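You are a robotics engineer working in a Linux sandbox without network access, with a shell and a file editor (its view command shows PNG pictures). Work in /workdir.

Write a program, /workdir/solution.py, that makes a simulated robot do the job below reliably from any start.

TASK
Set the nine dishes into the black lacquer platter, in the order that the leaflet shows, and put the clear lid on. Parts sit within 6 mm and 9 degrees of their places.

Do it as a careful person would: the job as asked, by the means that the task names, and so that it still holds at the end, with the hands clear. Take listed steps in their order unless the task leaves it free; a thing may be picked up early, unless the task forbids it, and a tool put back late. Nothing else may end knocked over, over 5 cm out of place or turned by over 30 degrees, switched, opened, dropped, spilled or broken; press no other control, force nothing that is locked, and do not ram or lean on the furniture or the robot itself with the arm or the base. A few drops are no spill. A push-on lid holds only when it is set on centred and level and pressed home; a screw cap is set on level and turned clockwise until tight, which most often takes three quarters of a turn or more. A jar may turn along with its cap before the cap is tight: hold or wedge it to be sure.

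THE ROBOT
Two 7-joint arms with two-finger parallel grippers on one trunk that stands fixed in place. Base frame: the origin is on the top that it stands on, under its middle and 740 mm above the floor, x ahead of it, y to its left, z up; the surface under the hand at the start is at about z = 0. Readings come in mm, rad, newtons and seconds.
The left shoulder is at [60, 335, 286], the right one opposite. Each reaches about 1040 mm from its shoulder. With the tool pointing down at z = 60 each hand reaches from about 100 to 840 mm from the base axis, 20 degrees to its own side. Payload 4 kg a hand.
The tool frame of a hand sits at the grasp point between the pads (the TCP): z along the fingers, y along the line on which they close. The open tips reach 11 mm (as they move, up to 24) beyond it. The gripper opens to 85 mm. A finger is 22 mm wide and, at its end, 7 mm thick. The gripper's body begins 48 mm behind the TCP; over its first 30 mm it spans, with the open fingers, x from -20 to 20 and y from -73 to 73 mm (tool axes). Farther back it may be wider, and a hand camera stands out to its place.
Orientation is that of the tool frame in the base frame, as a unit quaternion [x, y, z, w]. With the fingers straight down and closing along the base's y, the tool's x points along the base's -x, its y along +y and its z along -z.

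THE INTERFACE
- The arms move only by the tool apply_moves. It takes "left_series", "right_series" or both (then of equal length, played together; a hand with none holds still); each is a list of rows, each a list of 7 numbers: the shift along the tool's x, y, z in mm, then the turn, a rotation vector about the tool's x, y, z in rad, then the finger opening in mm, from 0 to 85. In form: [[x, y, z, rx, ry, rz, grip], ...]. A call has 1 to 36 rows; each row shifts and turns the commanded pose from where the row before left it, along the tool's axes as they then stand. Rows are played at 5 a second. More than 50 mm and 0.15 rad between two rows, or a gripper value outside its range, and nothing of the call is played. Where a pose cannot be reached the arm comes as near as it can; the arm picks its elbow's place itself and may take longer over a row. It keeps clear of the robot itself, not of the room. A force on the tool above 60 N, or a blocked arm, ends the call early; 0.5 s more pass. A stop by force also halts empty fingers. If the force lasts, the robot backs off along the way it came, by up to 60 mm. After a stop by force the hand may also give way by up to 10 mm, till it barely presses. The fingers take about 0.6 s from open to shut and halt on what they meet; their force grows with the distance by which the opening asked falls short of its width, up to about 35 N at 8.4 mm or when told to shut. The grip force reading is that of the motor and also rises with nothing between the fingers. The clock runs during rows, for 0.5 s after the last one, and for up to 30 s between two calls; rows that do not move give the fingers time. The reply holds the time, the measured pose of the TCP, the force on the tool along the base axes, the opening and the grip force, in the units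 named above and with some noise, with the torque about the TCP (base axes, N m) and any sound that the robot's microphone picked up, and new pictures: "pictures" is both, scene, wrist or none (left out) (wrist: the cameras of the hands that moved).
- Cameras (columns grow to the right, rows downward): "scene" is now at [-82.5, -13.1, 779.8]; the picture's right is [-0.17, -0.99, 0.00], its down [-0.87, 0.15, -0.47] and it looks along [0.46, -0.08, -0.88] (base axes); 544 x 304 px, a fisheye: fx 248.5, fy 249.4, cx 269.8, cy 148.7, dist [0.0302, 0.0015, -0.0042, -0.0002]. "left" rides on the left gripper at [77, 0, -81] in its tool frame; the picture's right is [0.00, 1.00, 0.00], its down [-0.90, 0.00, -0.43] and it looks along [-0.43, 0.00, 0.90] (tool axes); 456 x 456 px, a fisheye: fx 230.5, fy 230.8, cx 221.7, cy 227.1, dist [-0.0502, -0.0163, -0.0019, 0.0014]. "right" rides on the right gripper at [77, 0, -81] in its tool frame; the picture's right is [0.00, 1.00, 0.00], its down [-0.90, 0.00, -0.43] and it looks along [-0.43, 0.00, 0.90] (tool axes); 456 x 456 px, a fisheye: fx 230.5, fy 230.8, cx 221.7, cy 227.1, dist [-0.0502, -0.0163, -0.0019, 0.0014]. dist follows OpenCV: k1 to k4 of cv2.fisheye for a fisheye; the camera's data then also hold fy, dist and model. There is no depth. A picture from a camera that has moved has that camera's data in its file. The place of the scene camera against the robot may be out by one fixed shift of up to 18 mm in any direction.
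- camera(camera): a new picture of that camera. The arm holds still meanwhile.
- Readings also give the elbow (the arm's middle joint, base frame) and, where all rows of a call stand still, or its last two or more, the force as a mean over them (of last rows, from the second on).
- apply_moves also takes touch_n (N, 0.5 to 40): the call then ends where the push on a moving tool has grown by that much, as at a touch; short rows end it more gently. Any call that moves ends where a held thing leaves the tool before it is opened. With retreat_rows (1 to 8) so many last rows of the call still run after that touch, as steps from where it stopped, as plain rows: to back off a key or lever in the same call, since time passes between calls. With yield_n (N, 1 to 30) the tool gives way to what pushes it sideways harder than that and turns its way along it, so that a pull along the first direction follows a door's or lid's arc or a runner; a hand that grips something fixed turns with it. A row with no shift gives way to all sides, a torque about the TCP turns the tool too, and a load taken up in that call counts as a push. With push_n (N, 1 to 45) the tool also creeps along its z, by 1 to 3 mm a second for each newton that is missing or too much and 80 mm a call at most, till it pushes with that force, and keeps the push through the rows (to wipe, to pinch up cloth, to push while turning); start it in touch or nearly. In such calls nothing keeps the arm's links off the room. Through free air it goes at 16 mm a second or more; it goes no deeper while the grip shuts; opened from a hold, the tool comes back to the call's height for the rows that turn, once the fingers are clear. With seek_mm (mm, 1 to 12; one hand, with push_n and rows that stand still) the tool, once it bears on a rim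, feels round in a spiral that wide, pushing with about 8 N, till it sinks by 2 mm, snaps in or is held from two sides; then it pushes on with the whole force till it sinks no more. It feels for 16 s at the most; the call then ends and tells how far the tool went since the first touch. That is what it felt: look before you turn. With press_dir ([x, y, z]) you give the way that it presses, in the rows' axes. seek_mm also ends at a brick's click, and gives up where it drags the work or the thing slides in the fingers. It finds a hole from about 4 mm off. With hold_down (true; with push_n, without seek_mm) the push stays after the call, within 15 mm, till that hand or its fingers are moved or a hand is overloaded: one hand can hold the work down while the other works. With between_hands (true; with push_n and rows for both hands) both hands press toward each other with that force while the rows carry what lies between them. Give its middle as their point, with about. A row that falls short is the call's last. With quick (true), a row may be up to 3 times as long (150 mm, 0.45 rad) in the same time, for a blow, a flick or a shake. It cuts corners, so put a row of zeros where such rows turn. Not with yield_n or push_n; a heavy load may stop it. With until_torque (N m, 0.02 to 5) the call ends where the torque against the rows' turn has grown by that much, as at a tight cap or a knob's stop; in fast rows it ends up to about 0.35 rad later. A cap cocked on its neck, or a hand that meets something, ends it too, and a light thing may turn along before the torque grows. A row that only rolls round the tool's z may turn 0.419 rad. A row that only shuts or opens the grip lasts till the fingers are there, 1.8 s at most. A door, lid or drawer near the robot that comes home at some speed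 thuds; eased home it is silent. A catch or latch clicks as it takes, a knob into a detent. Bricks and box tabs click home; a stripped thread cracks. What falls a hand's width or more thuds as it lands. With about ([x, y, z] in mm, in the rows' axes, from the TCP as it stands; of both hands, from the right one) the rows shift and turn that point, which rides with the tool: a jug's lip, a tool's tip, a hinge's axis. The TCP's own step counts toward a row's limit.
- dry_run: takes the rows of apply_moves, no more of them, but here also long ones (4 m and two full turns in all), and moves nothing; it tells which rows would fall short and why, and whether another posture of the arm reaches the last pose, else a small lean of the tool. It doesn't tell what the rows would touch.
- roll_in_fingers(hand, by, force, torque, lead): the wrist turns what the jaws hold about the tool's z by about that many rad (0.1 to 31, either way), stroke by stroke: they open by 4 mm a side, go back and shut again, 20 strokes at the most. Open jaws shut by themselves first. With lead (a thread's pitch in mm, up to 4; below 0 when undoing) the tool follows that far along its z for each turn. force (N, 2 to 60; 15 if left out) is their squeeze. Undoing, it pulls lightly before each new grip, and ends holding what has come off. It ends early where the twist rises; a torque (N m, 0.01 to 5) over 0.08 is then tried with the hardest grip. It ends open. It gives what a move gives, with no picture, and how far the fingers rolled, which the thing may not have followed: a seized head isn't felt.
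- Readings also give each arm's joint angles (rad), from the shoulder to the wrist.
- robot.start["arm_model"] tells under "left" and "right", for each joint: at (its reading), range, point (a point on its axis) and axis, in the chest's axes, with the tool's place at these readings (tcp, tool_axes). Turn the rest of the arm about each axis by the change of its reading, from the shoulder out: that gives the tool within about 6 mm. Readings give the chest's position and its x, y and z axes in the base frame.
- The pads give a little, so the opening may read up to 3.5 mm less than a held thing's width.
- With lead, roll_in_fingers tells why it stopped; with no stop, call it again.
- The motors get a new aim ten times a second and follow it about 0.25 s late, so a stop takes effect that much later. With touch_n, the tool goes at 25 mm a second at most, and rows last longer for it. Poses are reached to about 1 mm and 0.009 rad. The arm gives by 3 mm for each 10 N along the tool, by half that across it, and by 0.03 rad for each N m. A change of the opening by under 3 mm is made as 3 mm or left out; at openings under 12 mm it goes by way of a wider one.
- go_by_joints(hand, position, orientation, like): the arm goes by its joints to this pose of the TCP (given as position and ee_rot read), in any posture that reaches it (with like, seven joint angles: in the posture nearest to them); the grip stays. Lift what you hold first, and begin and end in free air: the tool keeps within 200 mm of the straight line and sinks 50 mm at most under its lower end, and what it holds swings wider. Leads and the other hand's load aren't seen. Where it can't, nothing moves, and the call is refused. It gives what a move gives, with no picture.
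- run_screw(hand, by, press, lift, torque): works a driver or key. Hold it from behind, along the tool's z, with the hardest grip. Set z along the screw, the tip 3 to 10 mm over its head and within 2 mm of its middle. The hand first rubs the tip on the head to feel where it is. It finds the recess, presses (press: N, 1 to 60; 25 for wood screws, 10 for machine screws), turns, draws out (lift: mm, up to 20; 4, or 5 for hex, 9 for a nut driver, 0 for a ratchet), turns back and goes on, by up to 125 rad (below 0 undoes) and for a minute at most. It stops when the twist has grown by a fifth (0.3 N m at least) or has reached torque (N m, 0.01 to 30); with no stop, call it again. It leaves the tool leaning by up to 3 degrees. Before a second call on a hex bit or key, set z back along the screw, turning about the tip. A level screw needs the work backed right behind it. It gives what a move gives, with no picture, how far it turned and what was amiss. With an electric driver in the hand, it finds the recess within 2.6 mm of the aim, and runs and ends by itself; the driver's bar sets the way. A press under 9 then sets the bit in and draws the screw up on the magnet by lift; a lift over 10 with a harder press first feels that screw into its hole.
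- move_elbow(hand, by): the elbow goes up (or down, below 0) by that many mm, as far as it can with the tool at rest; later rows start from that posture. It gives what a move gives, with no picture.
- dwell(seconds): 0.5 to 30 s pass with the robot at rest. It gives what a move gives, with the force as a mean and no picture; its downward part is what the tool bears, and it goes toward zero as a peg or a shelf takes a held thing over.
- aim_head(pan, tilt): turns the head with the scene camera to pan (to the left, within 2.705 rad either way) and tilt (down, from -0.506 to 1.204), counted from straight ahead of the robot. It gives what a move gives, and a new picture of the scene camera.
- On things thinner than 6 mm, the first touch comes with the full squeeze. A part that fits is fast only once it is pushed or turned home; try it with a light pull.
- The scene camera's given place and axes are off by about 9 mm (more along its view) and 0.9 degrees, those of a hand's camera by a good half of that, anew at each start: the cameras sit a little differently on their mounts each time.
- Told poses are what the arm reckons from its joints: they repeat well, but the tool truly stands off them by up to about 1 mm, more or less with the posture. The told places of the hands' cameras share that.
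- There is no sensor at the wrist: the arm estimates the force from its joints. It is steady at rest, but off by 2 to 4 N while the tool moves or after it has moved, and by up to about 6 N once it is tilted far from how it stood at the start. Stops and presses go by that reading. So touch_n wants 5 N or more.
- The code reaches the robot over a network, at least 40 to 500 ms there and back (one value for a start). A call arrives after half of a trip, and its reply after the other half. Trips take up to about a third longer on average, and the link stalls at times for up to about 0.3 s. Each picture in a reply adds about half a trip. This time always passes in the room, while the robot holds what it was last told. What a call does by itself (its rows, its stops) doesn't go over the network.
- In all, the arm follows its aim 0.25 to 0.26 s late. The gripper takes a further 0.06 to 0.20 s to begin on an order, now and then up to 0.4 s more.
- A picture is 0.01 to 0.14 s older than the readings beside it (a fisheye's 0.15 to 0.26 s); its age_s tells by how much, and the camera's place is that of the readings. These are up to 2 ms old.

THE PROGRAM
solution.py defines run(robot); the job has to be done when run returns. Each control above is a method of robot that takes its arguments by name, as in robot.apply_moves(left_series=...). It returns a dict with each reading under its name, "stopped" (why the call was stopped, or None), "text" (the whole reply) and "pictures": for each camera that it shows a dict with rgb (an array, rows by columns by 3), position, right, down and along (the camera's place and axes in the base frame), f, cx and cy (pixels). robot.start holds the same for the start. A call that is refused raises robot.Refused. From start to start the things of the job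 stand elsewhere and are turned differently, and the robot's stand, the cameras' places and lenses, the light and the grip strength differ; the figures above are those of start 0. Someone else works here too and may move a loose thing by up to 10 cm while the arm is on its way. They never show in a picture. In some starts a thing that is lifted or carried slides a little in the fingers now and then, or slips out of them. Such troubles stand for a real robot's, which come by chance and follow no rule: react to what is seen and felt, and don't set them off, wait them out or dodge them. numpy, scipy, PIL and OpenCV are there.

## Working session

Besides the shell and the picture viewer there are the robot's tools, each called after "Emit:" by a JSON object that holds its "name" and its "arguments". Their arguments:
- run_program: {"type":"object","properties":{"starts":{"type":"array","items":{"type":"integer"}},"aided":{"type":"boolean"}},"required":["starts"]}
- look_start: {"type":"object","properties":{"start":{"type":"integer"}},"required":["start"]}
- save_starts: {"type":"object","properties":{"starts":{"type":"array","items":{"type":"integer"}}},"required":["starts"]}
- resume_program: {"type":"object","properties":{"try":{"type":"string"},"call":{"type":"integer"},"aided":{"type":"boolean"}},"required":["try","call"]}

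Start 0 reads:
clock: 0.0
left_position: [439.0, 136.7, 323.2]
left_ee_rot: [0.0, 1.0, 0.0, 0.0]
left_contact_force: [0.0, 0.0, 0.0]
left_wrist_torque: [0.0, 0.0, 0.0]
left_grip_width: 85.1
left_grip_force: 0.1
left_joint angles: [-0.047, 0.368, -0.75, 1.456, 0.251, 1.415, 2.433]
left_elbow: [207.1, 343.9, 680.1]
right_position: [417.1, -193.0, 322.6]
right_ee_rot: [0.0, 1.0, 0.001, 0.0]
right_contact_force: [0.0, 0.0, 0.0]
right_wrist_torque: [0.0, 0.0, 0.0]
right_grip_width: 85.1
right_grip_force: 0.1
right_joint angles: [-0.293, 0.276, -0.855, 1.587, 0.209, 1.374, 2.557]
right_elbow: [163.1, -368.9, 691.9]
chest position: [-0.2, -0.1, 285.7]
chest axes: [[1.0, 0.0, 0.0], [0.0, 1.0, 0.0], [0.0, 0.0, 1.0]]
head pan, tilt: [-0.166, 1.084]
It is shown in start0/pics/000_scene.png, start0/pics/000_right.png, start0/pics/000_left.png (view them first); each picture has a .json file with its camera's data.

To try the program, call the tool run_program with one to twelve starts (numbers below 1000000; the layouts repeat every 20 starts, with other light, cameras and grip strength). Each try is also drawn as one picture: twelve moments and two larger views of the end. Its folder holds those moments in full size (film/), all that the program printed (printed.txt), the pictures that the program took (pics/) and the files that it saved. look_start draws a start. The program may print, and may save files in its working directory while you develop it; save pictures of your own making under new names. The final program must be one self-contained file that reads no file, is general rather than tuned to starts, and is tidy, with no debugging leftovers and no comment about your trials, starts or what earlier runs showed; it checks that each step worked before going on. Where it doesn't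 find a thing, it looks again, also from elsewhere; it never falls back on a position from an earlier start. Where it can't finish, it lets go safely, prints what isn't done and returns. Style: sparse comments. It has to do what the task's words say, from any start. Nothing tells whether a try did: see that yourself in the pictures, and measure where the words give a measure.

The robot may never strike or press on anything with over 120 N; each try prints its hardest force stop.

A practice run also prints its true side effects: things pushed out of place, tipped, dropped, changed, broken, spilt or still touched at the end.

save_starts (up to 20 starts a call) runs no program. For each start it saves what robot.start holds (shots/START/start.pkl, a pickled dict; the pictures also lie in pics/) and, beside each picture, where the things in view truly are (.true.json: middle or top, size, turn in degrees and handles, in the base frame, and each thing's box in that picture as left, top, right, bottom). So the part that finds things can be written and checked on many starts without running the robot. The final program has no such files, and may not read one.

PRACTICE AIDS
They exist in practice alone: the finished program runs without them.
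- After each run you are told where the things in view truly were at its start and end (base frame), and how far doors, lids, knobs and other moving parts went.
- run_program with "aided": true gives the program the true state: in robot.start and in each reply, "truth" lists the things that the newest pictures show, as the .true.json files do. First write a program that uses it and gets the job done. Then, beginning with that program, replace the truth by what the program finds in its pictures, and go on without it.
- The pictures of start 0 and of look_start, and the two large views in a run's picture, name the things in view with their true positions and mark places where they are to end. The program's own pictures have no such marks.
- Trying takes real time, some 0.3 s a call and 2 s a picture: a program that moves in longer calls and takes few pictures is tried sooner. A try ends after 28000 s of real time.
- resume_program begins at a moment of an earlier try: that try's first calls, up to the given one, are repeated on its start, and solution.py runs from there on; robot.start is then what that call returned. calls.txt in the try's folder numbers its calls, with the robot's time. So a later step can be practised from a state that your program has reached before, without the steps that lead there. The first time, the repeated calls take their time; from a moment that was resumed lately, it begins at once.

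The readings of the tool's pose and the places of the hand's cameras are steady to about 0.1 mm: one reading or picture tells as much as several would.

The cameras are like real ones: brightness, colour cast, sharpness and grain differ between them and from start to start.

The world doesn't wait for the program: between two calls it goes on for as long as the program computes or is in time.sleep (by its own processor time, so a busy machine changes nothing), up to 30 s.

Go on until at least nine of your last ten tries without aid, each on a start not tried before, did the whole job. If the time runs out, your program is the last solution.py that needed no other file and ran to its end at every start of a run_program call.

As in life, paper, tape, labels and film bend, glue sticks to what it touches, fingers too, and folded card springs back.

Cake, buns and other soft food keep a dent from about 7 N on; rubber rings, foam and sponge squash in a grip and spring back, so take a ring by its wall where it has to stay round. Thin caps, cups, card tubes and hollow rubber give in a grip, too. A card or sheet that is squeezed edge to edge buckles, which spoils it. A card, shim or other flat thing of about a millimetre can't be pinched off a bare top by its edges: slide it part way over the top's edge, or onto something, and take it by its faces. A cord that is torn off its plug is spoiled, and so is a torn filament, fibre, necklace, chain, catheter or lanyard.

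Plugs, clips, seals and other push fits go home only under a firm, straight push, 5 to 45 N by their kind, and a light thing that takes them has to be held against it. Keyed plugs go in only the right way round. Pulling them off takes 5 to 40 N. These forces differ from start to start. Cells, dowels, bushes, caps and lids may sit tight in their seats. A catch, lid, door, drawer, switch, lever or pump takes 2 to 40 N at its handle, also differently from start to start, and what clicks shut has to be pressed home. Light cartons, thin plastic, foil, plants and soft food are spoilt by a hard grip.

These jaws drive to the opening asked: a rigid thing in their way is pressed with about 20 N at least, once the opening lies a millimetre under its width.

```bash
cd /workdir; ls -laR . | head -50; cat start0/pics/*.json; nproc; free -g; python3 -V
```

```text
.:
total 16
drwxr-xr-x  4 agent agent 4096 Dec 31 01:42 .
drwxr-xr-x 22 root  root  4096 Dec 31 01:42 ..
drwxr-xr-x  2 agent agent 4096 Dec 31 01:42 pics
drwxr-xr-x  3 agent agent 4096 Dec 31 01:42 start0

./pics:
total 8
drwxr-xr-x 2 agent agent 4096 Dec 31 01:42 .
drwxr-xr-x 4 agent agent 4096 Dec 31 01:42 ..

./start0:
total 12
drwxr-xr-x 3 agent agent 4096 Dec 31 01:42 .
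drwxr-xr-x 4 agent agent 4096 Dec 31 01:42 ..
drwxr-xr-x 2 agent agent 4096 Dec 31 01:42 pics

./start0/pics:
total 880
drwxr-xr-x 2 agent agent   4096 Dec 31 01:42 .
drwxr-xr-x 3 agent agent   4096 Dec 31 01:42 ..
-rw-r--r-- 1 agent agent    270 Jan  1  1970 000_left.json
-rw-r--r-- 1 agent agent 292024 Jan  1  1970 000_left.png
-rw-r--r-- 1 agent agent    272 Jan  1  1970 000_right.json
-rw-r--r-- 1 agent agent 305193 Jan  1  1970 000_right.png
-rw-r--r-- 1 agent agent    273 Jan  1  1970 000_scene.json
-rw-r--r-- 1 agent agent 277736 Jan  1  1970 000_scene.png
{"position": [362.1, 136.5, 404.7], "right": [-0.0004, 1.0, 0.0001], "down": [0.9025, 0.0003, 0.4307], "along": [0.4307, 0.0003, -0.9025], "f": 230.5, "cx": 221.7, "cy": 227.1, "fy": 230.8, "dist": [-0.0502, -0.0163, -0.0019, 0.0014], "model": "fisheye", "age_s": 0.175}{"position": [340.2, -192.5, 404.0], "right": [-0.0008, 1.0, 0.0021], "down": [0.9026, -0.0002, 0.4307], "along": [0.4307, 0.0023, -0.9026], "f": 230.5, "cx": 221.7, "cy": 227.1, "fy": 230.8, "dist": [-0.0502, -0.0163, -0.0019, 0.0014], "model": "fisheye", "age_s": 0.188}{"position": [-82.5, -13.1, 779.8], "right": [-0.1655, -0.9862, 0.0], "down": [-0.8717, 0.1463, -0.4677], "along": [0.4612, -0.0774, -0.8839], "f": 248.5, "cx": 269.8, "cy": 148.7, "fy": 249.4, "dist": [0.0302, 0.0015, -0.0042, -0.0002], "model": "fisheye", "age_s": 0.183}2
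               total        used        free      shared  buff/cache   available
Mem:               3           0           3           0           0           3
Swap:              0           0           0
Python 3.13.15
```

View /workdir/start0/pics/000_scene.png

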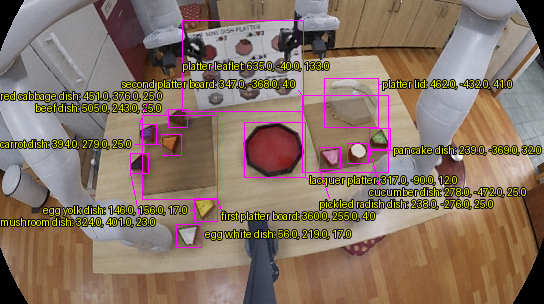

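View /workdir/start0/pics/000_right.png

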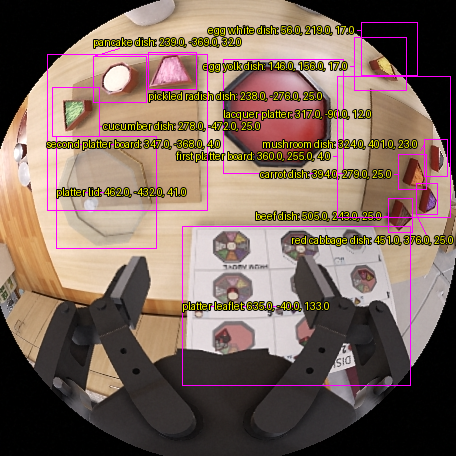

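View /workdir/start0/pics/000_left.png

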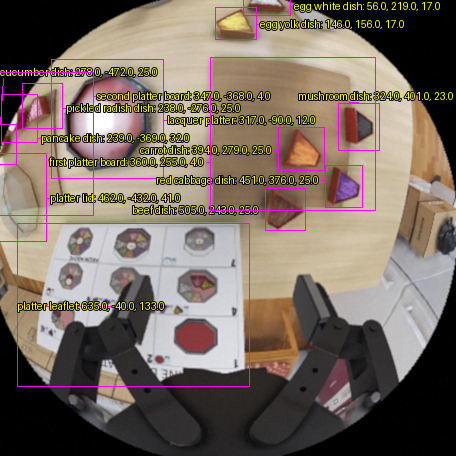

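Emit:
{"name": "save_starts", "arguments": {"starts": [0,1,2,3,4,5,6,7,8,9,10,11,12,13,14,15,16,17,18,19]}}

```text
shots/0: start.pkl, pics/000_scene.true.json, pics/000_right.true.json, pics/000_left.true.json
shots/1: start.pkl, pics/000_scene.true.json, pics/000_right.true.json, pics/000_left.true.json
shots/2: start.pkl, pics/000_scene.true.json, pics/000_right.true.json, pics/000_left.true.json
shots/3: start.pkl, pics/000_scene.true.json, pics/000_right.true.json, pics/000_left.true.json
shots/4: start.pkl, pics/000_scene.true.json, pics/000_right.true.json, pics/000_left.true.json
shots/5: start.pkl, pics/000_scene.true.json, pics/000_right.true.json, pics/000_left.true.json
shots/6: start.pkl, pics/000_scene.true.json, pics/000_right.true.json, pics/000_left.true.json
shots/7: start.pkl, pics/000_scene.true.json, pics/000_right.true.json, pics/000_left.true.json
shots/8: start.pkl, pics/000_scene.true.json, pics/000_right.true.json, pics/000_left.true.json
shots/9: start.pkl, pics/000_scene.true.json, pics/000_right.true.json, pics/000_left.true.json
shots/10: start.pkl, pics/000_scene.true.json, pics/000_right.true.json, pics/000_left.true.json
shots/11: start.pkl, pics/000_scene.true.json, pics/000_right.true.json, pics/000_left.true.json
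shots/12: start.pkl, pics/000_scene.true.json, pics/000_right.true.json, pics/000_left.true.json
shots/13: start.pkl, pics/000_scene.true.json, pics/000_right.true.json, pics/000_left.true.json
shots/14: start.pkl, pics/000_scene.true.json, pics/000_right.true.json, pics/000_left.true.json
shots/15: start.pkl, pics/000_scene.true.json, pics/000_right.true.json, pics/000_left.true.json
shots/16: start.pkl, pics/000_scene.true.json, pics/000_right.true.json, pics/000_left.true.json
shots/17: start.pkl, pics/000_scene.true.json, pics/000_right.true.json, pics/000_left.true.json
shots/18: start.pkl, pics/000_scene.true.json, pics/000_right.true.json, pics/000_left.true.json
shots/19: start.pkl, pics/000_scene.true.json, pics/000_right.true.json, pics/000_left.true.json
```

Emit:
{"name": "look_start", "arguments": {"start": 1}}

```text
clock: 0.0
left_position: [515.8, 426.5, 249.6]
left_ee_rot: [-0.001, 1.0, 0.0, 0.001]
left_contact_force: [0.0, 0.0, 0.0]
left_wrist_torque: [0.0, 0.0, 0.0]
left_grip_width: 85.3
left_grip_force: 0.1
left_joint angles: [0.482, 0.62, 1.175, 1.539, -0.579, 1.37, -2.4]
left_elbow: [284.9, 223.1, 625.1]
right_position: [374.0, -46.3, 348.5]
right_ee_rot: [0.0, 1.0, 0.001, 0.001]
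right_contact_force: [0.0, 0.0, 0.0]
right_wrist_torque: [0.0, 0.0, 0.0]
right_grip_width: 85.3
right_grip_force: 0.1
right_joint angles: [0.642, 0.271, -0.122, 1.41, 0.033, 1.463, 2.379]
right_elbow: [152.0, -268.0, 691.8]
chest position: [0.1, -0.1, 285.8]
chest axes: [[1.0, 0.0, 0.0], [0.0, 1.0, 0.0], [0.0, 0.0, 1.0]]
head pan, tilt: [0.311, 1.201]
pictures: runs/002_start1/pics/000_scene.png, runs/002_start1/pics/000_right.png, runs/002_start1/pics/000_left.png
```

```bash
cd /workdir; ls -R shots/0 runs; cat shots/0/pics/000_scene.true.json; python3 -c "
import pickle
d=pickle.load(open('shots/0/start.pkl','rb'))
for k,v in d.items():
    if k=='pictures':
        for c,p in v.items(): print(c,{a:(b.shape if a=='rgb' else b) for a,b in p.items()})
    else: print(k,':',v)
"; pip list 2>/dev/null
```

```text
runs:
002_start1

runs/002_start1:
pics

runs/002_start1/pics:
000_left.json
000_left.png
000_right.json
000_right.png
000_scene.json
000_scene.png

shots/0:
pics
start.pkl

shots/0/pics:
000_left.json
000_left.png
000_left.true.json
000_right.json
000_right.png
000_right.true.json
000_scene.json
000_scene.png
000_scene.true.json
{"time_s": 0.0, "things": [{"name": "lacquer platter", "centre": [317.0, -90.0, 12.0], "size": [198.0, 198.0, 24.0], "yaw": 2.0, "tilt": 0, "foot_top_z": [0.0, 24.0], "box": [244, 122, 305, 177]}, {"name": "carrot dish", "centre": [394.0, 279.0, 25.0], "size": [70.0, 56.0, 34.0], "yaw": 161.0, "tilt": 0, "foot_top_z": [8.0, 42.0], "box": [161, 134, 181, 155]}, {"name": "cucumber dish", "centre": [278.0, -472.0, 25.0], "size": [70.0, 56.0, 34.0], "yaw": -174.0, "tilt": 0, "foot_top_z": [8.0, 42.0], "box": [369, 128, 390, 149]}, {"name": "egg white dish", "centre": [56.0, 219.0, 17.0], "size": [70.0, 56.0, 34.0], "yaw": -86.0, "tilt": 0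, "foot_top_z": [0.0, 34.0], "box": [176, 224, 201, 247]}, {"name": "beef dish", "centre": [505.0, 243.0, 25.0], "size": [70.0, 56.0, 34.0], "yaw": 60.0, "tilt": 0, "foot_top_z": [8.0, 42.0], "box": [168, 109, 187, 127]}, {"name": "pickled radish dish", "centre": [238.0, -276.0, 25.0], "size": [70.0, 56.0, 34.0], "yaw": -89.0, "tilt": 0, "foot_top_z": [8.0, 42.0], "box": [319, 147, 340, 169]}, {"name": "egg yolk dish", "centre": [146.0, 156.0, 17.0], "size": [70.0, 56.0, 34.0], "yaw": 18.0, "tilt": 0, "foot_top_z": [0.0, 34.0], "box": [194, 198, 217, 221]}, {"name": "mushroom dish", "centre": [324.0, 401.0, 23.0], "size": [70.0, 56.0, 34.0], "yaw": -174.0, "tilt": 14, "foot_top_z": [-1.0, 47.0], "box": [130, 153, 148, 173]}, {"name": "red cabbage dish", "centre": [451.0, 376.0, 25.0], "size": [70.0, 56.0, 34.0], "yaw": 176.0, "tilt": 0, "foot_top_z": [8.0, 42.0], "box": [139, 124, 156, 144]}, {"name": "pancake dish", "centre": [239.0, -369.0, 32.0], "size": [58.0, 58.0, 48.0], "yaw": -89.0, "tilt": 0, "foot_top_z": [8.0, 56.0], "box": [347, 143, 368, 163]}, {"name": "platter lid", "centre": [462.0, -432.0, 41.0], "size": [197.0, 197.0, 69.0], "yaw": -172.0, "tilt": 4, "foot_top_z": [-2.0, 84.0], "box": [324, 78, 378, 127]}, {"name": "first platter board", "centre": [360.0, 255.0, 4.0], "size": [270.0, 285.0, 8.0], "yaw": -90.0, "tilt": 0, "foot_top_z": [0.0, 8.0], "box": [142, 115, 217, 199]}, {"name": "platter leaflet", "centre": [635.0, -40.0, 133.0], "size": [420.0, 193.0, 265.0], "yaw": -90.0, "tilt": 0, "foot_top_z": [0.0, 265.0], "box": [182, 20, 303, 111]}, {"name": "second platter board", "centre": [347.0, -368.0, 4.0], "size": [270.0, 285.0, 8.0], "yaw": -89.0, "tilt": 0, "foot_top_z": [0.0, 8.0], "box": [302, 95, 388, 172]}]}stopped : None
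text : clock: 0.0
left_position: [439.0, 136.7, 323.2]
left_ee_rot: [0.0, 1.0, 0.0, 0.0]
left_contact_force: [0.0, 0.0, 0.0]
left_wrist_torque: [0.0, 0.0, 0.0]
left_grip_width: 85.1
left_grip_force: 0.1
left_joint angles: [-0.047, 0.368, -0.75, 1.456, 0.251, 1.415, 2.433]
left_elbow: [207.1, 343.9, 680.1]
right_position: [417.1, -193.0, 322.6]
right_ee_rot: [0.0, 1.0, 0.001, 0.0]
right_contact_force: [0.0, 0.0, 0.0]
right_wrist_torque: [0.0, 0.0, 0.0]
right_grip_width: 85.1
right_grip_force: 0.1
right_joint angles: [-0.293, 0.276, -0.855, 1.587, 0.209, 1.374, 2.557]
right_elbow: [163.1, -368.9, 691.9]
chest position: [-0.2, -0.1, 285.7]
chest axes: [[1.0, 0.0, 0.0], [0.0, 1.0, 0.0], [0.0, 0.0, 1.0]]
head pan, tilt: [-0.166, 1.084]
clock : 0.0
left_position : [439.0, 136.7, 323.2]
left_ee_rot : [0.0, 1.0, 0.0, 0.0]
left_contact_force : [0.0, 0.0, 0.0]
left_wrist_torque : [0.0, 0.0, 0.0]
left_grip_width : 85.1
left_grip_force : 0.1
left_joint angles : [-0.047, 0.368, -0.75, 1.456, 0.251, 1.415, 2.433]
left_elbow : [207.1, 343.9, 680.1]
right_position : [417.1, -193.0, 322.6]
right_ee_rot : [0.0, 1.0, 0.001, 0.0]
right_contact_force : [0.0, 0.0, 0.0]
right_wrist_torque : [0.0, 0.0, 0.0]
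right_grip_width : 85.1
right_grip_force : 0.1
right_joint angles : [-0.293, 0.276, -0.855, 1.587, 0.209, 1.374, 2.557]
right_elbow : [163.1, -368.9, 691.9]
chest position : [-0.2, -0.1, 285.7]
chest axes : [[1.0, 0.0, 0.0], [0.0, 1.0, 0.0], [0.0, 0.0, 1.0]]
head pan, tilt : [-0.166, 1.084]
scene {'position': array([-82.5, -13.1, 779.8]), 'right': array([-0.1655, -0.9862,  0.    ]), 'down': array([-0.8717,  0.1463, -0.4677]), 'along': array([ 0.4612, -0.0774, -0.8839]), 'f': 248.5, 'cx': 269.8, 'cy': 148.7, 'fy': 249.4, 'dist': array([ 0.0302,  0.0015, -0.0042, -0.0002]), 'model': 'fisheye', 'age_s': 0.183, 'rgb': (304, 544, 3)}
right {'position': array([ 340.2, -192.5,  404. ]), 'right': array([-8.0e-04,  1.0e+00,  2.1e-03]), 'down': array([ 9.026e-01, -2.000e-04,  4.307e-01]), 'along': array([ 0.4307,  0.0023, -0.9026]), 'f': 230.5, 'cx': 221.7, 'cy': 227.1, 'fy': 230.8, 'dist': array([-0.0502, -0.0163, -0.0019,  0.0014]), 'model': 'fisheye', 'age_s': 0.188, 'rgb': (456, 456, 3)}
left {'position': array([362.1, 136.5, 404.7]), 'right': array([-4.e-04,  1.e+00,  1.e-04]), 'down': array([9.025e-01, 3.000e-04, 4.307e-01]), 'along': array([ 4.307e-01,  3.000e-04, -9.025e-01]), 'f': 230.5, 'cx': 221.7, 'cy': 227.1, 'fy': 230.8, 'dist': array([-0.0502, -0.0163, -0.0019,  0.0014]), 'model': 'fisheye', 'age_s': 0.175, 'rgb': (456, 456, 3)}
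arm_model : {'left': {'at': [-0.04695, 0.36861, -0.75014, 1.4556, 0.25115, 1.41529, 2.43369], 'range': [[-3.05433, 3.05433], [-2.19911, 2.19911], [-3.05433, 3.05433], [0.03491, 2.53073], [-3.05433, 3.05433], [-2.04204, 2.04204], [-3.05433, 3.05433]], 'point': [[60.0, 330.0, -128.3], [59.7, 335.4, 0.0], [135.2, 345.3, 196.3], [207.1, 344.0, 394.1], [359.6, 205.2, 363.4], [439.0, 137.0, 347.1], [438.9, 136.8, 179.6]], 'axis': [[0.0, 0.0, -1.0], [-0.0469, 0.9989, 0.0], [0.3599, 0.0169, 0.9328], [0.6009, 0.7606, -0.2456], [0.7503, -0.6427, -0.1546], [0.6505, 0.7595, -0.0002], [0.0, -0.0003, -1.0]], 'slides': [False, False, False, False, False, False, False], 'tcp': [438.9, 136.7, 37.6], 'tool_axes': [[-1.0, 0.0003, 0.0], [0.0003, 1.0, -0.0003], [0.0, -0.0003, -1.0]]}, 'right': {'at': [-0.29374, 0.27646, -0.85521, 1.58685, 0.21031, 1.3741, 2.55761], 'range': [[-3.05433, 3.05433], [-2.19911, 2.19911], [-3.05433, 3.05433], [0.03491, 2.53073], [-3.05433, 3.05433], [-2.04204, 2.04204], [-3.05433, 3.05433]], 'point': [[60.0, -330.0, -128.3], [58.4, -335.1, 0.0], [111.6, -357.9, 202.4], [163.3, -369.1, 406.1], [330.6, -251.1, 366.9], [417.2, -193.6, 346.3], [417.1, -193.2, 178.8]], 'axis': [[0.0, 0.0, 1.0], [0.2895, 0.9572, 0.0], [-0.2613, 0.079, -0.962], [-0.5051, 0.8381, 0.206], [-0.8182, -0.541, 0.1946], [-0.5513, 0.8343, 0.0014], [-0.0001, -0.0017, 1.0]], 'slides': [False, False, False, False, False, False, False], 'tcp': [417.1, -192.9, 36.8], 'tool_axes': [[-1.0, 0.0001, -0.0001], [0.0001, 1.0, 0.0017], [0.0001, 0.0017, -1.0]]}}
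```

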